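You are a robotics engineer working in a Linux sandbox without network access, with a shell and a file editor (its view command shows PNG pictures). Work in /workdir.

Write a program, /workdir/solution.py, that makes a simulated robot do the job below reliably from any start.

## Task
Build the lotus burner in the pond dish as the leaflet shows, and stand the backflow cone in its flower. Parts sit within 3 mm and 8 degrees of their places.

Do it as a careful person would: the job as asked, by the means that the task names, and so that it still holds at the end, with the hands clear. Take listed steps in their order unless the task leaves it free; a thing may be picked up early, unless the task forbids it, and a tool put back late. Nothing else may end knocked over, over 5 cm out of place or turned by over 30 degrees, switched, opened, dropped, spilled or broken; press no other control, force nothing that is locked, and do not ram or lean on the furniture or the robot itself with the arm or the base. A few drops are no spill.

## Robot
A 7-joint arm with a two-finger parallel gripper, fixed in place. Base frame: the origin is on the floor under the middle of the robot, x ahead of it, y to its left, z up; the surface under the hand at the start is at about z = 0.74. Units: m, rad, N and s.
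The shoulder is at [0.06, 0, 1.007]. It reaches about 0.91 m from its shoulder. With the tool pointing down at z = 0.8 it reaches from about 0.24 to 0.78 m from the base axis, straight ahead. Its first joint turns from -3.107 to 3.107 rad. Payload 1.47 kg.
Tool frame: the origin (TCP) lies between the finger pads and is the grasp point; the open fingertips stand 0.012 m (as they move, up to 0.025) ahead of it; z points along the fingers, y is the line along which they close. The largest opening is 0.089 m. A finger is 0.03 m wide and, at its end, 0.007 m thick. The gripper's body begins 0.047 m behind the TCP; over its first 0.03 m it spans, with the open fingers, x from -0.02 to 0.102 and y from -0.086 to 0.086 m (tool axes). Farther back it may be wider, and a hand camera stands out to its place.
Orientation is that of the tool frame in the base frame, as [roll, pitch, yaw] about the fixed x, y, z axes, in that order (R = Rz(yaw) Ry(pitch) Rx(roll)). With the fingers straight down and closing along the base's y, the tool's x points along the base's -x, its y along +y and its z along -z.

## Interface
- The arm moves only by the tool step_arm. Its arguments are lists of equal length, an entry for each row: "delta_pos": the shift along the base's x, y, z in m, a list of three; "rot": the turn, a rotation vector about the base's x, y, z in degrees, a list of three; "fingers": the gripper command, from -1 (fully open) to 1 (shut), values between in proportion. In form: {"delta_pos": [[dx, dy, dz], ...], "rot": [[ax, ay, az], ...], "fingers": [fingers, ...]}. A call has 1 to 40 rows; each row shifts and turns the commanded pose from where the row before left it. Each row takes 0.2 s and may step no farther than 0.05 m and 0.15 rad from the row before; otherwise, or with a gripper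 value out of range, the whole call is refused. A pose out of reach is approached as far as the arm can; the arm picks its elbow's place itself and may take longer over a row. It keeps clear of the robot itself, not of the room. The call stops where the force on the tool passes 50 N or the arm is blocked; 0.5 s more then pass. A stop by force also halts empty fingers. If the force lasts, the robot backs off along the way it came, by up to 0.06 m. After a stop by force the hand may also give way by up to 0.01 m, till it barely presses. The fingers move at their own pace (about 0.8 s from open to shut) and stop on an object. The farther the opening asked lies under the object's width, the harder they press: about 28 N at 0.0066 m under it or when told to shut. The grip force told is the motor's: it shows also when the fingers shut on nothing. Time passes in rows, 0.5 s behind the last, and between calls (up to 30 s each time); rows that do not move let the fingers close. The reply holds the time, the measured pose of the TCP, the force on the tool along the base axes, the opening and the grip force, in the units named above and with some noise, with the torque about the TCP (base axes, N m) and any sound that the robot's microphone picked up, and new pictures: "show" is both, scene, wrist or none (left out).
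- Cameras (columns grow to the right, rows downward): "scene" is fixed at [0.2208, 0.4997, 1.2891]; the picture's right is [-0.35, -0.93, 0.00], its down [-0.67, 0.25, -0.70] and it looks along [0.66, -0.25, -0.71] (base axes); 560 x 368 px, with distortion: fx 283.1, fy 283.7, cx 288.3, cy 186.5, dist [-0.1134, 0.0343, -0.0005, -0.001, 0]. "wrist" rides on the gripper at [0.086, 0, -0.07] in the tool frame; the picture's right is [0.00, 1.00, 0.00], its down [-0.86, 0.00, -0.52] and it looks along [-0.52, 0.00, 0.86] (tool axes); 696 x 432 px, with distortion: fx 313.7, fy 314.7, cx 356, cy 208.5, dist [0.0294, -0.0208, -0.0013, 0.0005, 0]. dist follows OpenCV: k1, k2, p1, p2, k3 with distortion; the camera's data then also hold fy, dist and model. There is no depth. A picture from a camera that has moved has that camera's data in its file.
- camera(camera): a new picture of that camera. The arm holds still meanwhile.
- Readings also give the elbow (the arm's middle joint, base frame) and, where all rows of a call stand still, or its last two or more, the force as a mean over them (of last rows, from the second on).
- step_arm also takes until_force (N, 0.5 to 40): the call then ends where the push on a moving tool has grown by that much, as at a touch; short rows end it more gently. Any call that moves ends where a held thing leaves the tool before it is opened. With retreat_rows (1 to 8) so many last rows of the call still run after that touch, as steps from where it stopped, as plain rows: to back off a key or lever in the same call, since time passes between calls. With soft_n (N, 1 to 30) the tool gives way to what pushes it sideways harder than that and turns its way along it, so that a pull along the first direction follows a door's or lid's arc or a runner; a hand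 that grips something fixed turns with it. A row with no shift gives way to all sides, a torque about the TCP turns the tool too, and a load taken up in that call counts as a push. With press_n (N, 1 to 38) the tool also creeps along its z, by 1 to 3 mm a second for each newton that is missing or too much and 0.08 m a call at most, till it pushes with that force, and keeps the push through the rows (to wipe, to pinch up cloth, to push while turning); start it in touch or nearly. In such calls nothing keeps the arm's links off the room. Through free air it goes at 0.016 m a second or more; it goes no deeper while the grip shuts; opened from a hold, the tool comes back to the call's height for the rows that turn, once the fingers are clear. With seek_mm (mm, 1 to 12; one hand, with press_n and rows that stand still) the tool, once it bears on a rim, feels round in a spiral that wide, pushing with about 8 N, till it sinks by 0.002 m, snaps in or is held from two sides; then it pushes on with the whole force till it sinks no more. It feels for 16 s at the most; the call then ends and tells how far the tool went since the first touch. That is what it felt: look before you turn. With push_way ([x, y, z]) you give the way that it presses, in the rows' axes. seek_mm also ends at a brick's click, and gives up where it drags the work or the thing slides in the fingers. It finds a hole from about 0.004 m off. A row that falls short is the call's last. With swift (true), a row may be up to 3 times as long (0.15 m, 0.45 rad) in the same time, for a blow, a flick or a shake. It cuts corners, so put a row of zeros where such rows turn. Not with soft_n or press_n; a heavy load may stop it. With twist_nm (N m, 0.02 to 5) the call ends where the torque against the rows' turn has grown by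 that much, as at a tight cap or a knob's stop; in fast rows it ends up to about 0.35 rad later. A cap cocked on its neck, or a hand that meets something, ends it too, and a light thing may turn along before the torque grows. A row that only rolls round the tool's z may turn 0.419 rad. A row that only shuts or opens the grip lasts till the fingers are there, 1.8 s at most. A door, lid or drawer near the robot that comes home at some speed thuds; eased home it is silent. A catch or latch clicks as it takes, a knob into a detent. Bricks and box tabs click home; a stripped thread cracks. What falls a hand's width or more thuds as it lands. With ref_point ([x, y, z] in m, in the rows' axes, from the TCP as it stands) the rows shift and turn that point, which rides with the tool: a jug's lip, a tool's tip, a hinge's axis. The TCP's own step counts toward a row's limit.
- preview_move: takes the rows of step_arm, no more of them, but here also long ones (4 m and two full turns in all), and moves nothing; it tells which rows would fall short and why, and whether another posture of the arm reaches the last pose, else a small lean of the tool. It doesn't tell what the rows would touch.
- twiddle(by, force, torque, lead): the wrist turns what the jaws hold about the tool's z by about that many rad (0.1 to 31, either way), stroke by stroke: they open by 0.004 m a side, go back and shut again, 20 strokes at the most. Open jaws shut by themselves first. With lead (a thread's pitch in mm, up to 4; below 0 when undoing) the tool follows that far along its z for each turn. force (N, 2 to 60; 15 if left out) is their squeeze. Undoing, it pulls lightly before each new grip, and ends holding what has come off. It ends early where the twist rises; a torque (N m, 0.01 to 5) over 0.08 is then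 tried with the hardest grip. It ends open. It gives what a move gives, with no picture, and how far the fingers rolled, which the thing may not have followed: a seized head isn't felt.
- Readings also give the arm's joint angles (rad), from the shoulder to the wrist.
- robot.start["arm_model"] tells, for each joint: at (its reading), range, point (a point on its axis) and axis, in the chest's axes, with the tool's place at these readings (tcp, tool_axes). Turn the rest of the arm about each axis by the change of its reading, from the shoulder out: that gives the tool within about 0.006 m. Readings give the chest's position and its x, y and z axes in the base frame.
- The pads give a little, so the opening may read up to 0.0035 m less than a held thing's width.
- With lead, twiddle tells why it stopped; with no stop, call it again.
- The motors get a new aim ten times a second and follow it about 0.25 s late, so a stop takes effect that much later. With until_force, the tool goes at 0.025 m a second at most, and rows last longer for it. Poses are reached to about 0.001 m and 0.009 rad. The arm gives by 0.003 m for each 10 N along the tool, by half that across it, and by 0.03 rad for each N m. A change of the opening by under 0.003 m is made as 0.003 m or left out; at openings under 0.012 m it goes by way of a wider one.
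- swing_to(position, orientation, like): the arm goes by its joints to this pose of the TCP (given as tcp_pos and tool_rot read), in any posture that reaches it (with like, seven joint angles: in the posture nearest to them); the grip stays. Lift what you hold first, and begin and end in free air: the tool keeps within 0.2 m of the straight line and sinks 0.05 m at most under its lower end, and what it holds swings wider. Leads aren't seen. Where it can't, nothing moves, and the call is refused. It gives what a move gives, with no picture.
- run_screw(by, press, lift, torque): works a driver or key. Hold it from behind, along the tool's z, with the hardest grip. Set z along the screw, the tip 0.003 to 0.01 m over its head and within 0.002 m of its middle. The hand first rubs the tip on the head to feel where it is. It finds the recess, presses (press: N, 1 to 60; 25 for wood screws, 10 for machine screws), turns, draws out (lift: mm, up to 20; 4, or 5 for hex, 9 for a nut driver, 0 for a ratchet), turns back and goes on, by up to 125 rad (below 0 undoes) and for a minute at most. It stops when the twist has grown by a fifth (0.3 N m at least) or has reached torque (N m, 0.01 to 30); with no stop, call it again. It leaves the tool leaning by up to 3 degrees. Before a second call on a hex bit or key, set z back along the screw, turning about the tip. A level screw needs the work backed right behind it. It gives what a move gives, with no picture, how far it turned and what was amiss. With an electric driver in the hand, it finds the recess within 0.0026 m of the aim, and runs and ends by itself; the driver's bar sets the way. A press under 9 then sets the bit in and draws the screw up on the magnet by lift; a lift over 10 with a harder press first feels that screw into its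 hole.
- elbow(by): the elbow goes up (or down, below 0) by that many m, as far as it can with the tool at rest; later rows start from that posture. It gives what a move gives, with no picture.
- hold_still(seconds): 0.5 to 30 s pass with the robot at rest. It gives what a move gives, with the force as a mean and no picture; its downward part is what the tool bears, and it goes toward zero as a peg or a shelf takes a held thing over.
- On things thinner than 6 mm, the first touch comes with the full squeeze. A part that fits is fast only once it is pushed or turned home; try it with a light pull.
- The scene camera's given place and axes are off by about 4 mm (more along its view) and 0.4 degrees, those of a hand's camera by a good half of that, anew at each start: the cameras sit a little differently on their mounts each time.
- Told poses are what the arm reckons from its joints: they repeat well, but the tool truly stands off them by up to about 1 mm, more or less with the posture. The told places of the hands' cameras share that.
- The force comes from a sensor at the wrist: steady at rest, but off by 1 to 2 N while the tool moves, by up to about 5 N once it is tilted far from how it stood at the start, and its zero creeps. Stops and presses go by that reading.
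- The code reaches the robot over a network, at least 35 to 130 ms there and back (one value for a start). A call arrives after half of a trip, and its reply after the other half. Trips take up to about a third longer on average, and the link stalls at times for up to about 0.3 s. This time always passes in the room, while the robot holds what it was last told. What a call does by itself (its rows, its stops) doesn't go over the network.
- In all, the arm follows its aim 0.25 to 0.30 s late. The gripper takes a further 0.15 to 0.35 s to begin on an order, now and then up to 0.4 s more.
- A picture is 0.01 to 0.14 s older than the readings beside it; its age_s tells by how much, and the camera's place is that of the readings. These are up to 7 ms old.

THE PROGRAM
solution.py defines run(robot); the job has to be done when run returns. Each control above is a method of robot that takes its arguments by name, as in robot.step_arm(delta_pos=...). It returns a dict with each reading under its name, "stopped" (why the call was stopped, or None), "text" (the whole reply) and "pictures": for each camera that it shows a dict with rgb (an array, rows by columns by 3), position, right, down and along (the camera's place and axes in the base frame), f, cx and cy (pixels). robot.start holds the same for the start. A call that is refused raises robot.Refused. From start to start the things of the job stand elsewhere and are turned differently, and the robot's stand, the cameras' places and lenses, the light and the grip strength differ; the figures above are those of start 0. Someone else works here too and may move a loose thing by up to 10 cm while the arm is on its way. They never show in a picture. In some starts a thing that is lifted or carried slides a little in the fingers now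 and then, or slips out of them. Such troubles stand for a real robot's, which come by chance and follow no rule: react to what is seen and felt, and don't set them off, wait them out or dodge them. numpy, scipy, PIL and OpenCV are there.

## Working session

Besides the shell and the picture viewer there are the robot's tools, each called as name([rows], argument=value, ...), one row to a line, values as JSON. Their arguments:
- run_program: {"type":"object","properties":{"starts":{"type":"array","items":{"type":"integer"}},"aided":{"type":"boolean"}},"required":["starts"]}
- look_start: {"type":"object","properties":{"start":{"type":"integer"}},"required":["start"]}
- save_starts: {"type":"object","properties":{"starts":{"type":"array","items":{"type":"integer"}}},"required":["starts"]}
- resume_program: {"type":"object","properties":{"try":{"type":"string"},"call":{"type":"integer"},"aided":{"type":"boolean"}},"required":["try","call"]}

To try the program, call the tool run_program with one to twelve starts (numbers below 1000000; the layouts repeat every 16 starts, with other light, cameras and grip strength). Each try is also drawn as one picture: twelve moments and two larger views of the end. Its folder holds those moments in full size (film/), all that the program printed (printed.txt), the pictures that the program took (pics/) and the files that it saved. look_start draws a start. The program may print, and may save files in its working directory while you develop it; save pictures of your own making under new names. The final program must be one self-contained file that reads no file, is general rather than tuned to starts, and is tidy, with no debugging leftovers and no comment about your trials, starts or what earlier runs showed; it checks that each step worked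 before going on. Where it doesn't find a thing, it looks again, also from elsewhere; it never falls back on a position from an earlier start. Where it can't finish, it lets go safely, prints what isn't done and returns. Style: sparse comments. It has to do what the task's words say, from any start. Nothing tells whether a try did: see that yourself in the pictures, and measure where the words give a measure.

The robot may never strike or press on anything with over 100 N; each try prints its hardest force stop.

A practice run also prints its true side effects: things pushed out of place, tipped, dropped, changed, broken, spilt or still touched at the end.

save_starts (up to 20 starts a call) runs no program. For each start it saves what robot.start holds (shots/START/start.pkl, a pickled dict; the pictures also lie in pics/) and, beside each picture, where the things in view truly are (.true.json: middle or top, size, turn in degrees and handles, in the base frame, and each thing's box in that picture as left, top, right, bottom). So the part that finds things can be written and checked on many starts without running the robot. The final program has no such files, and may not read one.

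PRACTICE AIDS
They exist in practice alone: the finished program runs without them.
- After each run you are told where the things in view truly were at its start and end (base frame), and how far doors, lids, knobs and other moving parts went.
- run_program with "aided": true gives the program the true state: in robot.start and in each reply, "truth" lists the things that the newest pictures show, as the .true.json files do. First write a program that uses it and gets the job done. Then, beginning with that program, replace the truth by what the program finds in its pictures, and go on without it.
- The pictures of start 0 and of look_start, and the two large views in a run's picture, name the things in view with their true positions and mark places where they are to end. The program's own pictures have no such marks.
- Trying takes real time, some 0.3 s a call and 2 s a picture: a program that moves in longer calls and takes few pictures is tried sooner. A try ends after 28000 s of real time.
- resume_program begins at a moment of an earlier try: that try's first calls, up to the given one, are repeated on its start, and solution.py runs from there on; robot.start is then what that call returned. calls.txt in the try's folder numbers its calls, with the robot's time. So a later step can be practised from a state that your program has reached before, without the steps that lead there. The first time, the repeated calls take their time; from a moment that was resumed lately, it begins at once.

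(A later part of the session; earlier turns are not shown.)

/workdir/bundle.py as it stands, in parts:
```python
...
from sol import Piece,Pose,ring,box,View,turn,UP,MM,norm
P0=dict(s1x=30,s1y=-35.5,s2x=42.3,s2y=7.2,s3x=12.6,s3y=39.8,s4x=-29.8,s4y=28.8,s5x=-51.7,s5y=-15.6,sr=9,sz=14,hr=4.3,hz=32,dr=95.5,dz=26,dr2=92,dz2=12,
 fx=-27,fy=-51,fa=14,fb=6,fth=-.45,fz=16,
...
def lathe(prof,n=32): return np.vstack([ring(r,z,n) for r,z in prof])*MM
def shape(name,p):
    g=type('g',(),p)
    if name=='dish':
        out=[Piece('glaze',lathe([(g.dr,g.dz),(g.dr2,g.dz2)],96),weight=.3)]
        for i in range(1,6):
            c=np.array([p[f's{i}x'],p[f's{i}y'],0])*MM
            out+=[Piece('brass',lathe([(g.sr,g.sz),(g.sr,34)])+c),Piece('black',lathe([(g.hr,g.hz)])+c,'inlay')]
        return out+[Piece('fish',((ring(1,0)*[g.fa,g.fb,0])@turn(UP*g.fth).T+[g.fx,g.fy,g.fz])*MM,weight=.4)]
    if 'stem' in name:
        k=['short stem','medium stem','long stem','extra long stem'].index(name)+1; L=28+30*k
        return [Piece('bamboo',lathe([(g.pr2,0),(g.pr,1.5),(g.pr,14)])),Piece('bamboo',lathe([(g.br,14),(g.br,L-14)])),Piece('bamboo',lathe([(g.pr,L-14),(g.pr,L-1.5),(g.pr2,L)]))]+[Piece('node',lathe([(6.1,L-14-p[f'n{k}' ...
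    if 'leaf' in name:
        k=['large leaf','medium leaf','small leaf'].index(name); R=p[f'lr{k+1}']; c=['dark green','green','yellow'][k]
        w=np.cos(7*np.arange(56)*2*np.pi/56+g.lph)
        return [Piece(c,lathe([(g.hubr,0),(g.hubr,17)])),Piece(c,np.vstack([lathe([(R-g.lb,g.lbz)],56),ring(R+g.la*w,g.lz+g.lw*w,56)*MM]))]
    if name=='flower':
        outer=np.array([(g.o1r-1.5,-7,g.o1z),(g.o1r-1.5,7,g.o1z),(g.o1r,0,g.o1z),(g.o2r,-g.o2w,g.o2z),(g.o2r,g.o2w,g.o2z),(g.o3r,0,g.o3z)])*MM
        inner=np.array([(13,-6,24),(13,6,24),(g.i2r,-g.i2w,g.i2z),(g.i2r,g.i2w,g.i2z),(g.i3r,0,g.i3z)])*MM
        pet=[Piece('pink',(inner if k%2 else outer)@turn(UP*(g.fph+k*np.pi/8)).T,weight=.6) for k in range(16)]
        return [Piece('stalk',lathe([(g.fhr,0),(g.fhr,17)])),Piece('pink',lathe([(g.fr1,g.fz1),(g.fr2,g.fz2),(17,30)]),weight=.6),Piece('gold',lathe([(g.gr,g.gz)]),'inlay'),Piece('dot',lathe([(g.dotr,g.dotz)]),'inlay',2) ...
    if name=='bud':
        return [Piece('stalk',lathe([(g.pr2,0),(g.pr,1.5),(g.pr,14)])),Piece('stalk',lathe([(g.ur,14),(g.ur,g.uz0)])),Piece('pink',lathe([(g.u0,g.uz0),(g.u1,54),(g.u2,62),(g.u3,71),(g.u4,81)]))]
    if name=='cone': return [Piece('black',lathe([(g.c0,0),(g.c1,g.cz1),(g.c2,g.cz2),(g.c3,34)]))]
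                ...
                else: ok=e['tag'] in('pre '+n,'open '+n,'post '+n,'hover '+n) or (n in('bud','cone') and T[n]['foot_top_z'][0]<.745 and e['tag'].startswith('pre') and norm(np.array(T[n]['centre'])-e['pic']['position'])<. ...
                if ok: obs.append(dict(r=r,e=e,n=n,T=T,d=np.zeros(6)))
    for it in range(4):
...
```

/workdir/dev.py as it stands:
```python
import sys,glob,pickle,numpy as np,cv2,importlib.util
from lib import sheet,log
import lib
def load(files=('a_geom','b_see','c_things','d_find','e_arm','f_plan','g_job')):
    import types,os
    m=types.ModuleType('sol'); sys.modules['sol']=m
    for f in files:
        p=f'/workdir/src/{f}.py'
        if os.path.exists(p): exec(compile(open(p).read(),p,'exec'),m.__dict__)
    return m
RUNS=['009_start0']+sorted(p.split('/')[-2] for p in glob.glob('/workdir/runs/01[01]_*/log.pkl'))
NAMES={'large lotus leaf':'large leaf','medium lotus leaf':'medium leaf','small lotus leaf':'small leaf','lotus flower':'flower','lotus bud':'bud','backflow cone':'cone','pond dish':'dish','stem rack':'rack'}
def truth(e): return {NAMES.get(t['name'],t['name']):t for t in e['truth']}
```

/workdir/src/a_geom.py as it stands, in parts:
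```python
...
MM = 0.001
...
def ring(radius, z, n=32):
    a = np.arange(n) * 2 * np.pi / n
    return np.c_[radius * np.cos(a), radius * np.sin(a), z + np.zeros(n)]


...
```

View /workdir/tmp/a.png

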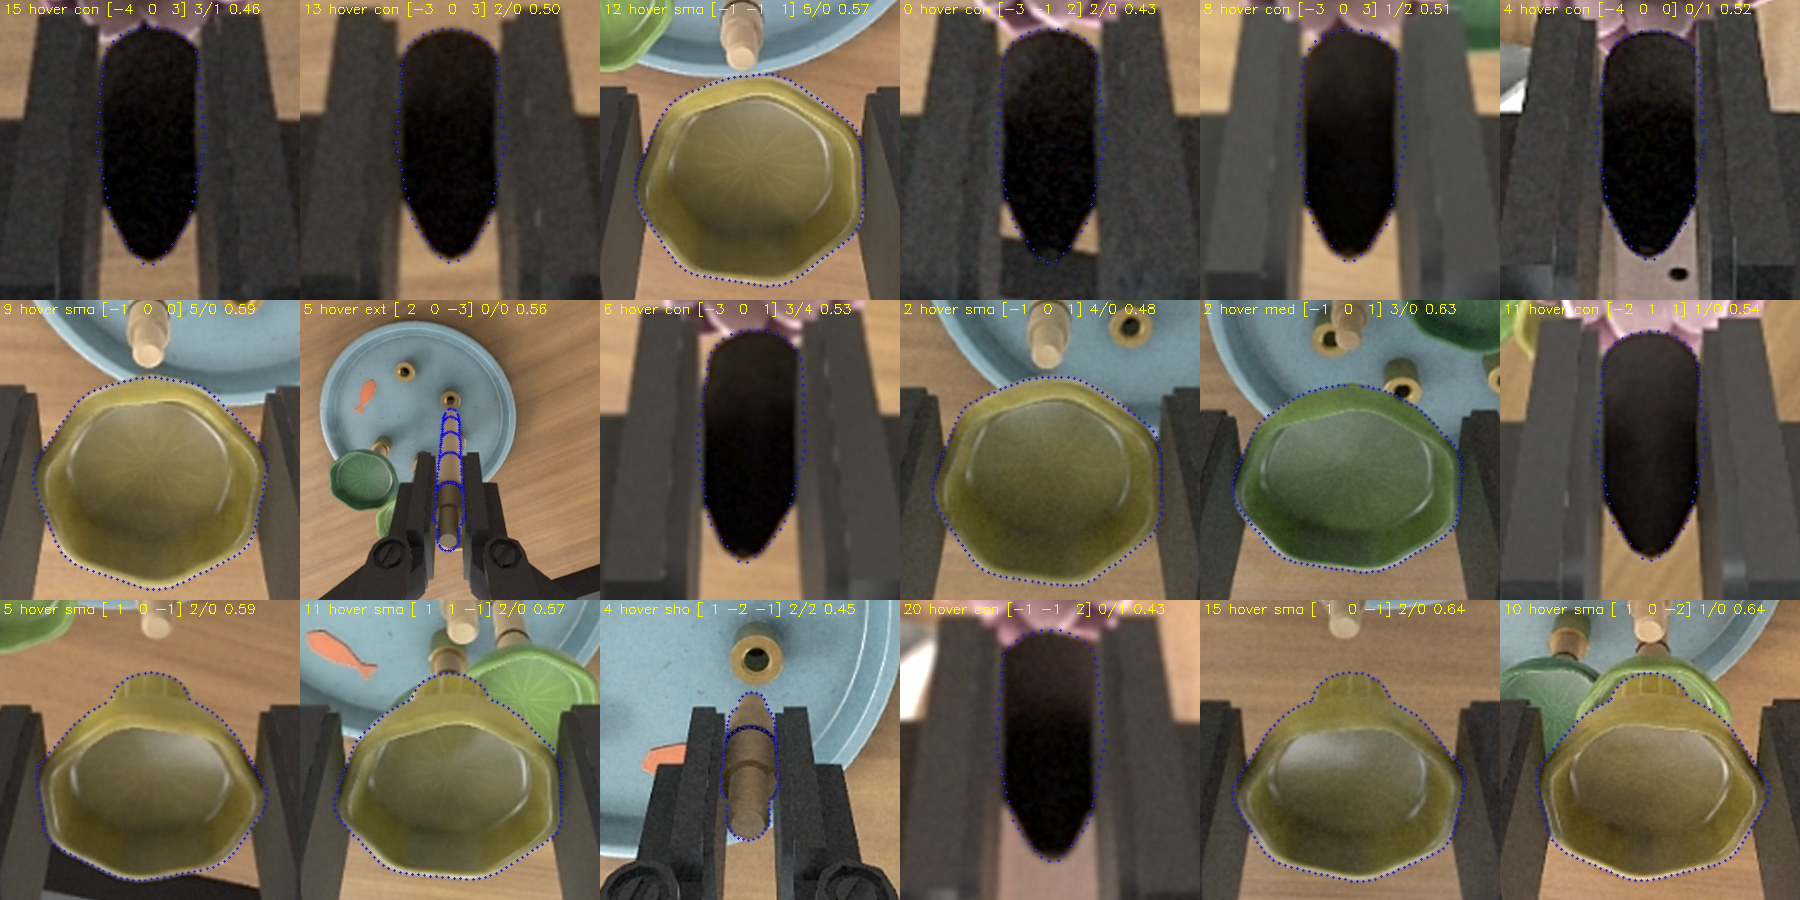

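```bash
cd /workdir && export OMP_NUM_THREADS=1 OPENBLAS_NUM_THREADS=1; python - <<'E'
s=open('bundle.py').read()
s=s.replace("c=['dark green','green','yellow'][k]","c=['dark rim','green rim','yellow rim'][k]")
s=s.replace("lathe([(R-g.lb,g.lbz)],56),ring(R+g.la*w,g.lz+g.lw*w,56)*MM]","lathe([(R-p[f'lb{k}'],p[f'lbz{k}'])],56),ring(R+p[f'la{k}']*w,g.lz+g.lw*w,56)*MM,ring(R-g.lt+p[f'la{k}']*w,g.lz2+g.lw*w,56)*MM]")
s=s.replace("P0=dict(","P0=dict(lb0=2.7,lb1=2.7,lb2=2.7,lbz0=20,lbz1=20,lbz2=20,la0=.75,la1=.75,la2=.75,lt=.8,lz2=29,")
s=s.replace("if ok: obs.append","if ok and not(n in('cone','bud') and e['held']==n): obs.append")
open('bundle.py','w').write(s)
E
(python bundle.py "large leaf,medium leaf,small leaf" lz=27.5 > tmp/b1.txt &  python bundle.py "cone,bud" > tmp/b2.txt; wait); tail -n 5 tmp/b1.txt; tail -n 4 tmp/b2.txt
```

```text
3 201 rms 0.43
{'lb0': 2.86, 'lb1': 2.52, 'lb2': 2.27, 'lbz0': 19.68, 'lbz1': 19.81, 'lbz2': 19.79, 'la0': 0.8, 'la1': 0.69, 'la2': 0.58, 'lt': 0.35, 'lz2': 29.14, 'hubr': 8.69, 'lr1': 28.01, 'lr2': 24.1, 'lr3': 20.09, 'lz': 28.38, 'lw': 0.1, 'lph': -1.56}
large leaf offs mean [ 0.05 -0.14 -0.02 -1.19 -1.12 -0.26] sd [0.47 0.45 0.23 3.77 3.52 2.  ]
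medium leaf offs mean [-0.06 -0.04  0.01 -0.52  0.83 -0.15] sd [0.39 0.45 0.19 1.88 2.39 1.32]
small leaf offs mean [-0.18  0.    0.05 -0.39  0.23 -0.04] sd [0.36 0.36 0.29 1.62 2.22 1.22]
3 104 rms 0.55
{'pr': 3.86, 'pr2': 3.74, 'ur': 5.3, 'u0': 4.44, 'uz0': 48.36, 'u1': 10.04, 'u2': 11.66, 'u3': 9.33, 'u4': 0.62, 'c0': 7.14, 'c1': 7.61, 'c2': 5.15, 'c3': 1.44, 'cz1': 15.78, 'cz2': 27.44}
cone offs mean [-0.19 -0.12  0.01  0.47  1.09 -0.16] sd [0.44 0.42 0.12 1.37 1.53 0.16]
bud offs mean [ 0.12  0.05 -0.   -0.42  0.7  -0.  ] sd [0.41 0.46 0.09 2.67 2.29 0.48]
```

```bash
cd /workdir && ls -la . src && cat src/a_geom.py src/b_see.py
```

```text
.:
total 164
drwxr-xr-x  8 agent agent  4096 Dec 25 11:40 .
drwxr-xr-x 22 root  root   4096 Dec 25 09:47 ..
-rw-r--r--  1 agent agent  9717 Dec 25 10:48 aided.py
-rw-r--r--  1 agent agent  4060 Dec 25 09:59 base.py
-rw-r--r--  1 agent agent  9004 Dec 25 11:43 bundle.py
-rw-r--r--  1 agent agent  3285 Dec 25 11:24 c1.py
-rw-r--r--  1 agent agent   773 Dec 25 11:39 dev.py
-rw-r--r--  1 agent agent  1294 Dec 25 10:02 e1.py
-rw-r--r--  1 agent agent  2146 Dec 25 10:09 e2.py
-rw-r--r--  1 agent agent   492 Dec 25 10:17 e3.py
-rw-r--r--  1 agent agent  3101 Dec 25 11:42 e_close.py
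-rw-r--r--  1 agent agent  1530 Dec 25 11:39 e_find.py
-rw-r--r--  1 agent agent  1502 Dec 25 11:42 e_rep.py
-rw-r--r--  1 agent agent  1868 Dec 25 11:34 fing.py
-rw-r--r--  1 agent agent   755 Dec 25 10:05 grid.py
-rw-r--r--  1 agent agent  3776 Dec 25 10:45 lib.py
-rw-r--r--  1 agent agent   935 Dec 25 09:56 mont.py
-rw-r--r--  1 agent agent 10164 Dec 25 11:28 old_geom.py
drwxr-xr-x  2 agent agent  4096 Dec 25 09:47 pics
-rw-r--r--  1 agent agent   464 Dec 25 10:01 rect.py
drwxr-xr-x 28 agent agent  4096 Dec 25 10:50 runs
drwxr-xr-x 18 agent agent  4096 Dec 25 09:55 shots
-rw-r--r--  1 agent agent 19881 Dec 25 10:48 solution.py
drwxr-xr-x  2 agent agent  4096 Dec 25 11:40 src
drwxr-xr-x  3 agent agent  4096 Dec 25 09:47 start0
-rw-r--r--  1 agent agent  1708 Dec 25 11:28 t1.py
-rw-r--r--  1 agent agent  1355 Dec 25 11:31 t2.py
-rw-r--r--  1 agent agent   947 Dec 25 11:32 t3.py
-rw-r--r--  1 agent agent   899 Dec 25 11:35 t4.py
drwxr-xr-x  2 agent agent  4096 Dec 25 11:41 tmp

src:
total 44
drwxr-xr-x 2 agent agent  4096 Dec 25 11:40 .
drwxr-xr-x 8 agent agent  4096 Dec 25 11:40 ..
-rw-r--r-- 1 agent agent  2559 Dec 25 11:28 a_geom.py
-rw-r--r-- 1 agent agent 12545 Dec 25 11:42 b_see.py
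-rw-r--r-- 1 agent agent  7741 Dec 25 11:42 c_things.py
-rw-r--r-- 1 agent agent  7029 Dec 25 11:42 d_find.py
"""Build the lotus burner in the pond dish and stand the backflow cone in its flower."""
from dataclasses import dataclass, field
from itertools import permutations, product

import cv2
import numpy as np
from scipy.spatial.transform import Rotation

UP = np.array([0.0, 0.0, 1.0])
FLIP = np.diag([1.0, -1.0, -1.0])
MM = 0.001
TABLE = 0.74
SHOULDER = np.array([0.06, 0.0, 1.007])
FULL_OPEN = 0.089


# Geometry

def norm(v):
    return np.linalg.norm(v, axis=-1)


def unit(v):
    return v / np.maximum(norm(v)[..., None], 1e-12)


def wrap(a):
    return (a + np.pi) % (2 * np.pi) - np.pi


def turn(vector):
    return Rotation.from_rotvec(vector).as_matrix()


def turn_between(a, b):
    return Rotation.from_matrix(b @ np.swapaxes(a, -1, -2)).as_rotvec()


def angle_between(a, b):
    return np.arccos(np.clip(a @ b, -1, 1))


def swing_between(a, b):
    """The smallest turn that takes one direction to another."""
    side = np.cross(a, b)
    if norm(side) < 1e-9:
        side = np.cross(a, [0.6, 0.8, 0.1])
    return turn(unit(side) * angle_between(a, b))


def azimuth(p):
    return np.arctan2(p[..., 1] - SHOULDER[1], p[..., 0] - SHOULDER[0])


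def hand_frame(yaw, lean):
    """Fingers down, the camera on the side of yaw, the fingertips leaning that way."""
    return turn(np.multiply.outer(yaw, UP)) @ turn(np.multiply.outer(lean, [0, -1, 0])) @ FLIP


def ring(radius, z, n=32):
    a = np.arange(n) * 2 * np.pi / n
    return np.c_[radius * np.cos(a), radius * np.sin(a), z + np.zeros(n)]


def box(xs, ys, zs):
    return np.array(list(product(xs, ys, zs)), float)


@dataclass
class Pose:
    """A frame. That of a part lies in the middle of its foot, with z along its axis."""
    pos: np.ndarray
    rot: np.ndarray = field(default_factory=lambda: np.eye(3))

    @property
    def axis(self):
        return self.rot[:, 2]

    @property
    def tilt(self):
        return angle_between(self.axis, UP)

    def at(self, height):
        return self.pos + self.axis * height

    def place(self, points):
        return np.asarray(points, float) @ self.rot.T + self.pos

    def inverse(self):
        return Pose(-self.rot.T @ self.pos, self.rot.T)

    def shifted(self, shift):
        return Pose(self.pos + shift, self.rot)

    def turned(self, rot, pivot):
        return Pose(pivot + rot @ (self.pos - pivot), rot @ self.rot)

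    def __matmul__(self, other):
        return Pose(self.place(other.pos), self.rot @ other.rot)


def standing(xy, yaw=0.0, z=TABLE):
    return Pose(np.array([xy[0], xy[1], z]), turn(UP * yaw))


# Pictures

# Hue, saturation and value of each material, in a picture that is balanced on the table's wood.
COLOURS = {
    "wood": (24, 33, 0.30, 0.75, 0.35, 3), "bamboo": (31.3, 50, 0.20, 0.56, 0.28, 3),
    "rack": (4, 25, 0.14, 0.60, 0.18, 0.95), "glaze": (135, 225, 0.06, 1, 0.25, 3),
    "brass": (30, 100, 0.22, 1.1, 0.08, 3), "fish": (4, 22, 0.30, 1.1, 0.6, 3),
    "dark green": (102, 150, 0.14, 1, 0.12, 3), "green": (65, 100, 0.22, 1, 0.15, 3),
    "yellow": (41, 60, 0.28, 1, 0.22, 3), "stalk": (50, 130, 0.24, 1, 0.10, 1.3),
    "pink": (-45, 14, 0.16, 0.8, 0.22, 3), "gold": (26, 50, 0.36, 1, 0.28, 3),
    "black": (-100, 280, -1, 2, -1, 0.30), "paper": (-100, 280, -1, 0.17, 0.95, 3),
    "dark rim": (48, 165, 0.04, 1, 0.10, 3), "green rim": (44, 125, 0.10, 1, 0.12, 3), "yellow rim": (36, 65, 0.18, 1, 0.18, 3),
    "dot": (-100, 280, -1, 2, -1, 0.45), "hand": (-100, 280, -1, 0.33, -1, 0.55),
}
WOOD = np.array([1.0, 0.74, 0.49], np.float32)
OPPONENT = np.array([[0.25, 0.35, 0.15], [1.3, -1.3, 0.0], [0.0, 1.0, -1.0]], np.float32)


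@dataclass
class Piece:
    """A convex piece of a thing. It is solid, an inlay or a hole in a solid, or a dark node round it."""
    colour: str
    points: np.ndarray
    role: str = "solid"
    weight: float = 1.0


class View:
    def __init__(self, picture, mount=None):
        self.camera = Pose(np.array(picture["position"]), np.array([picture[k] for k in ("right", "down", "along")]).T)
        if mount is not None:
            self.camera = self.camera @ mount
        self.focal = np.array([picture["f"], picture.get("fy", picture["f"])])
        self.centre = np.array([picture["cx"], picture["cy"]])
        self.dist = np.array(picture.get("dist", np.zeros(5)), float)
        rgb = cv2.GaussianBlur(np.asarray(picture["rgb"], np.float32) / 255, (0, 0), 0.7)
        self.size = np.array(rgb.shape[1::-1])
        balanced = rgb * (WOOD / self.wood_colour(rgb))
        self.hsv = cv2.cvtColor(balanced, cv2.COLOR_RGB2HSV)
        self.hsv[..., 0] = (self.hsv[..., 0] + 90) % 360 - 90
        self.tones = balanced @ OPPONENT.T
        self.maps = {}
        self.covers = {}

    @staticmethod
    def wood_colour(rgb):
        pixels = rgb[::6, ::6].reshape(-1, 3) + 0.01
        ratios = np.log(pixels[:, ::2] / pixels[:, 1:2])
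        middle = np.array([0.3, -0.41])
        for width in (0.16, 0.09, 0.06):
            like = (norm((ratios - middle) * [1, 0.6]) < width) & (pixels[:, 1] > 0.15)
            if like.sum() < 30:
                return WOOD * 0.53
            middle = np.median(ratios[like], 0)
        return np.median(pixels[like] - 0.01, 0).astype(np.float32)

    def likeness(self, colour):
        if colour not in self.maps:
            low, high = np.array(COLOURS[colour], np.float32).reshape(3, 2).T
            soft = np.array([3 if colour in ("wood", "bamboo") else 6, 0.08, 0.12], np.float32)
            grade = np.clip(np.minimum(self.hsv - low, high - self.hsv) / soft + 0.5, 0, 1)
            self.maps[colour] = grade[..., 0] * grade[..., 1] * grade[..., 2]
        return self.maps[colour]

    def project(self, points):
        local = (points - self.camera.pos) @ self.camera.rot
        flat = local[..., :2] / np.maximum(local[..., 2:], 0.005)
        x, y = np.moveaxis(flat, -1, 0)
        k1, k2, p1, p2, _ = self.dist
        r2 = x * x + y * y
        capped = np.minimum(r2, 2.0)
        skew = np.stack([2 * p1 * x * y + p2 * (r2 + 2 * x * x), p1 * (r2 + 2 * y * y) + 2 * p2 * x * y], -1)
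        bent = flat * (1 + k1 * capped + k2 * capped ** 2)[..., None] + skew * (r2 < 2)[..., None]
        return bent * self.focal + self.centre

    def on_level(self, px, z):
        matrix = np.array([[self.focal[0], 0, self.centre[0]], [0, self.focal[1], self.centre[1]], [0, 0, 1]])
        flat = cv2.undistortPoints(np.asarray(px, float).reshape(-1, 1, 2), matrix, self.dist)[:, 0]
        rays = np.c_[flat, np.ones(len(flat))] @ self.camera.rot.T
        return self.camera.pos + rays * ((z - self.camera.pos[2]) / np.minimum(rays[:, 2], -0.02))[:, None]

    def inside(self, px, margin=3):
        return ((px >= margin) & (px <= self.size - 1 - margin)).all(-1)

    def range_to(self, points):
        return norm(points - self.camera.pos)

    def hull(self, points):
        px = self.project(points)
        order = cv2.convexHull(px.astype(np.float32), returnPoints=False)[:, 0]
        return px[order], order

    def cover(self, name, pieces, pose):
        """Notes what a thing hides in this picture."""
        self.covers[name] = []
        for piece in pieces:
            points = pose.place(piece.points)
            if piece.role == "solid" and ((points - self.camera.pos) @ self.camera.axis).max() > 0.02:
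                self.covers[name].append((self.range_to(points).min(), np.round(self.hull(points)[0]).astype(np.int32)))

    def free_range(self, ignore=()):
        """For each pixel, how far the camera sees before a known thing is in the way."""
        ranges = np.full(self.size[::-1], 9.0, np.float32)
        hulls = [hull for name, hulls in self.covers.items() if name not in ignore for hull in hulls]
        for distance, polygon in sorted(hulls, key=lambda hull: -hull[0]):
            cv2.fillConvexPoly(ranges, polygon, float(distance))
        return cv2.erode(ranges, np.ones((5, 5), np.uint8))

    def evidence(self, px, normals, colour):
        """The contrast across an outline at these pixels, and how well it fits the colour within."""
        if colour == "node":
            left, middle, right = (sample(self.hsv, px + t * normals)[..., 2] for t in (-2, 0, 2))
            contrast = (left + right - 2 * middle) / (left + right + 0.1)
            dip = np.maximum(np.minimum(left, right) - middle, 0) / (left + right + 0.1)
            return contrast, dip / (dip + 0.04)
        contrast = norm(sample(self.tones, px + normals) - sample(self.tones, px - normals))
        within, without = (sample(self.likeness(colour), px + t * normals) for t in (-2, 2))
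        return contrast, contrast / (contrast + 0.035) * (0.08 + 0.92 * within * (1 - 0.75 * without))


def sample(image, px):
    px = np.atleast_3d(px).astype(np.float32) if px.ndim == 3 else px[None].astype(np.float32)
    return cv2.remap(image, px, None, cv2.INTER_LINEAR, borderMode=cv2.BORDER_REPLICATE)


def within_polygon(polygon, px, margin):
    edges = unit(np.roll(polygon, -1, 0) - polygon)
    offsets = px[:, None] - polygon
    return (offsets[..., 0] * edges[:, 1] - offsets[..., 1] * edges[:, 0]).max(1) < margin


@dataclass
class Outline:
    """Points on the visible outline of a piece, in the thing's frame, with their normals in the picture."""
    view: View
    piece: Piece
    points: np.ndarray
    normals: np.ndarray
    weight: float


def outlines(view, pieces, pose, ranges, floor):
    placed = [pose.place(piece.points) for piece in pieces]
    hulls = [view.hull(points) for points in placed]
    distances = [view.range_to(points.mean(0)) for points in placed]
    found = []
    for i, (piece, (polygon, order)) in enumerate(zip(pieces, hulls)):
        edges = np.roll(polygon, -1, 0) - polygon
        marks = np.r_[0, np.cumsum(norm(edges))]
        if piece.weight == 0 or marks[-1] < 8:
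            continue
        count = int(np.clip(marks[-1] / 3, 12, 110))
        steps = np.interp((np.arange(count) + 0.5) / count * marks[-1], marks, np.arange(len(marks)))
        k, share = steps.astype(int), steps[:, None] % 1
        points = piece.points[order[k]] * (1 - share) + piece.points[np.roll(order, -1)[k]] * share
        normals = unit(edges[k][:, ::-1] * [1, -1]) * (-1 if piece.role == "hole" else 1)
        world = pose.place(points)
        px = view.project(world)
        keep = view.inside(px) & (world[:, 2] > floor) & (sample(ranges, px)[0] > view.range_to(world))
        if piece.role == "node":
            keep &= (unit(world - placed[i].mean(0)) * unit(view.camera.pos - world)).sum(1) > 0.1
        elif piece.role != "solid":
            keep &= unit(view.camera.pos - world) @ pose.axis > 0.4
        for j, other in enumerate(pieces):
            in_front = distances[j] < distances[i] or (other.colour == piece.colour and piece.role == "solid")
            if j != i and other.role == "solid" and in_front and piece.role in ("solid", "node") and other.colour != "glaze":
                if piece.role == "solid" or other.points[:, 2].min() > piece.points[0, 2]:
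                    keep &= ~within_polygon(hulls[j][0], px, 0.5)
        if keep.any():
            found.append(Outline(view, piece, points[keep], normals[keep], piece.weight * min(1.0, marks[-1] / 3 / count)))
    return found


def freedoms(shifts=(), turns=()):
    """The ways a pose may be off, each of one standard deviation, as rows of shift and turn."""
    return np.array([np.r_[v, 0, 0, 0] for v in shifts] + [np.r_[0, 0, 0, w] for w in turns])


@dataclass
class Fit:
    pose: Pose
    support: float = 0.0
    seen: float = 0.0
    spread: np.ndarray = None
    pivot: np.ndarray = None

    def good(self, support=0.4, seen=12):
        return self.support >= support and self.seen >= seen

    def doubt(self, point):
        """The standard deviation of a point of the thing."""
        return np.sqrt(((self.spread[:, :3] + np.cross(self.spread[:, 3:], point - self.pivot)) ** 2).sum())


def fit(views, pieces, guess, free, pivot=None, ignore=(), floor=0.0, tries=600):
    """Moves a thing's model within its freedoms until its outline lies on the edges in the pictures."""
    pivot = guess.pos if pivot is None else pivot
    ranges = [view.free_range(ignore) for view in views]
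    rng = np.random.default_rng(0)

    def posed(p):
        twist = p @ free
        return guess.turned(turn(twist[3:]), pivot).shifted(twist[:3])

    def linearised(p):
        poses = [posed(p + step) for step in np.r_[np.zeros((1, len(p))), 0.01 * np.eye(len(p))]]
        for view, depth in zip(views, ranges):
            for line in outlines(view, pieces, poses[0], depth, floor):
                px = view.project(np.array([pose.place(line.points) for pose in poses]))
                yield line, px[0], (px[1:] - px[0]) / 0.01

    def search(p):
        lines, centres = list(linearised(p)), np.zeros((1, len(p)))
        for width in (1.2, 0.45, 0.2):
            trials = np.r_[centres, centres[rng.integers(len(centres), size=tries)] + width * rng.normal(size=(tries, len(p)))]
            scores = -0.4 * ((p + trials) ** 2).sum(1)
            for line, px, slopes in lines:
                moved = px[::2] + np.tensordot(trials, slopes[:, ::2], 1)
                scores += line.weight * line.view.evidence(moved, line.normals[::2], line.piece.colour)[1].sum(1)
            centres = trials[np.argsort(-scores)[:6]]
        return p + centres[0]

    def refine(p, widths):
        along = np.arange(-7, 7.1, 0.5)[:, None]
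        rows = []
        for line, px, slopes in linearised(p):
            contrast, strength = line.view.evidence(px + along[..., None] * line.normals, line.normals, line.piece.colour)
            before, here, after = contrast[:-2], contrast[1:-1], contrast[2:]
            offsets = along[1:-1] + 0.25 * np.clip((after - before) / np.maximum(2 * here - before - after, 1e-6), -1, 1)
            peaks = strength[1:-1] * ((here >= before) & (here > after))
            rows.append((offsets.T, peaks.T, (slopes * line.normals).sum(2).T, np.full(len(px), line.weight)))
        if not rows:
            return p, Fit(posed(p), spread=free, pivot=pivot)
        offsets, peaks, slopes, weights = map(np.concatenate, zip(*rows))
        step = np.zeros(len(p))
        for width in widths:
            pull = peaks ** 2 * np.exp(-0.5 * ((offsets - (slopes @ step)[:, None]) / width) ** 2)
            pull *= (weights / (pull.sum(1) + 0.08))[:, None] / (0.5 + width ** 2)
            normal = slopes.T @ (slopes * pull.sum(1)[:, None]) + np.eye(len(p))
            step = np.linalg.solve(normal, slopes.T @ (pull * offsets).sum(1) - p)
        backing = (peaks * np.exp(-0.5 * ((offsets - (slopes @ step)[:, None]) / 1.2) ** 2)).max(1)
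        spread = np.linalg.cholesky(np.linalg.inv(normal)).T @ free
        return p + step, Fit(posed(p + step), backing @ weights / weights.sum(), weights.sum(), spread, pivot + (p + step) @ free[:, :3])

    p = np.zeros(len(free))
    if tries:
        p = search(p)
    for widths in ((3, 3, 2, 2, 1.5), (2, 1.5, 1.2, 1), (1.2, 1, 1, 1)):
        p, result = refine(p, widths)
    return result
```

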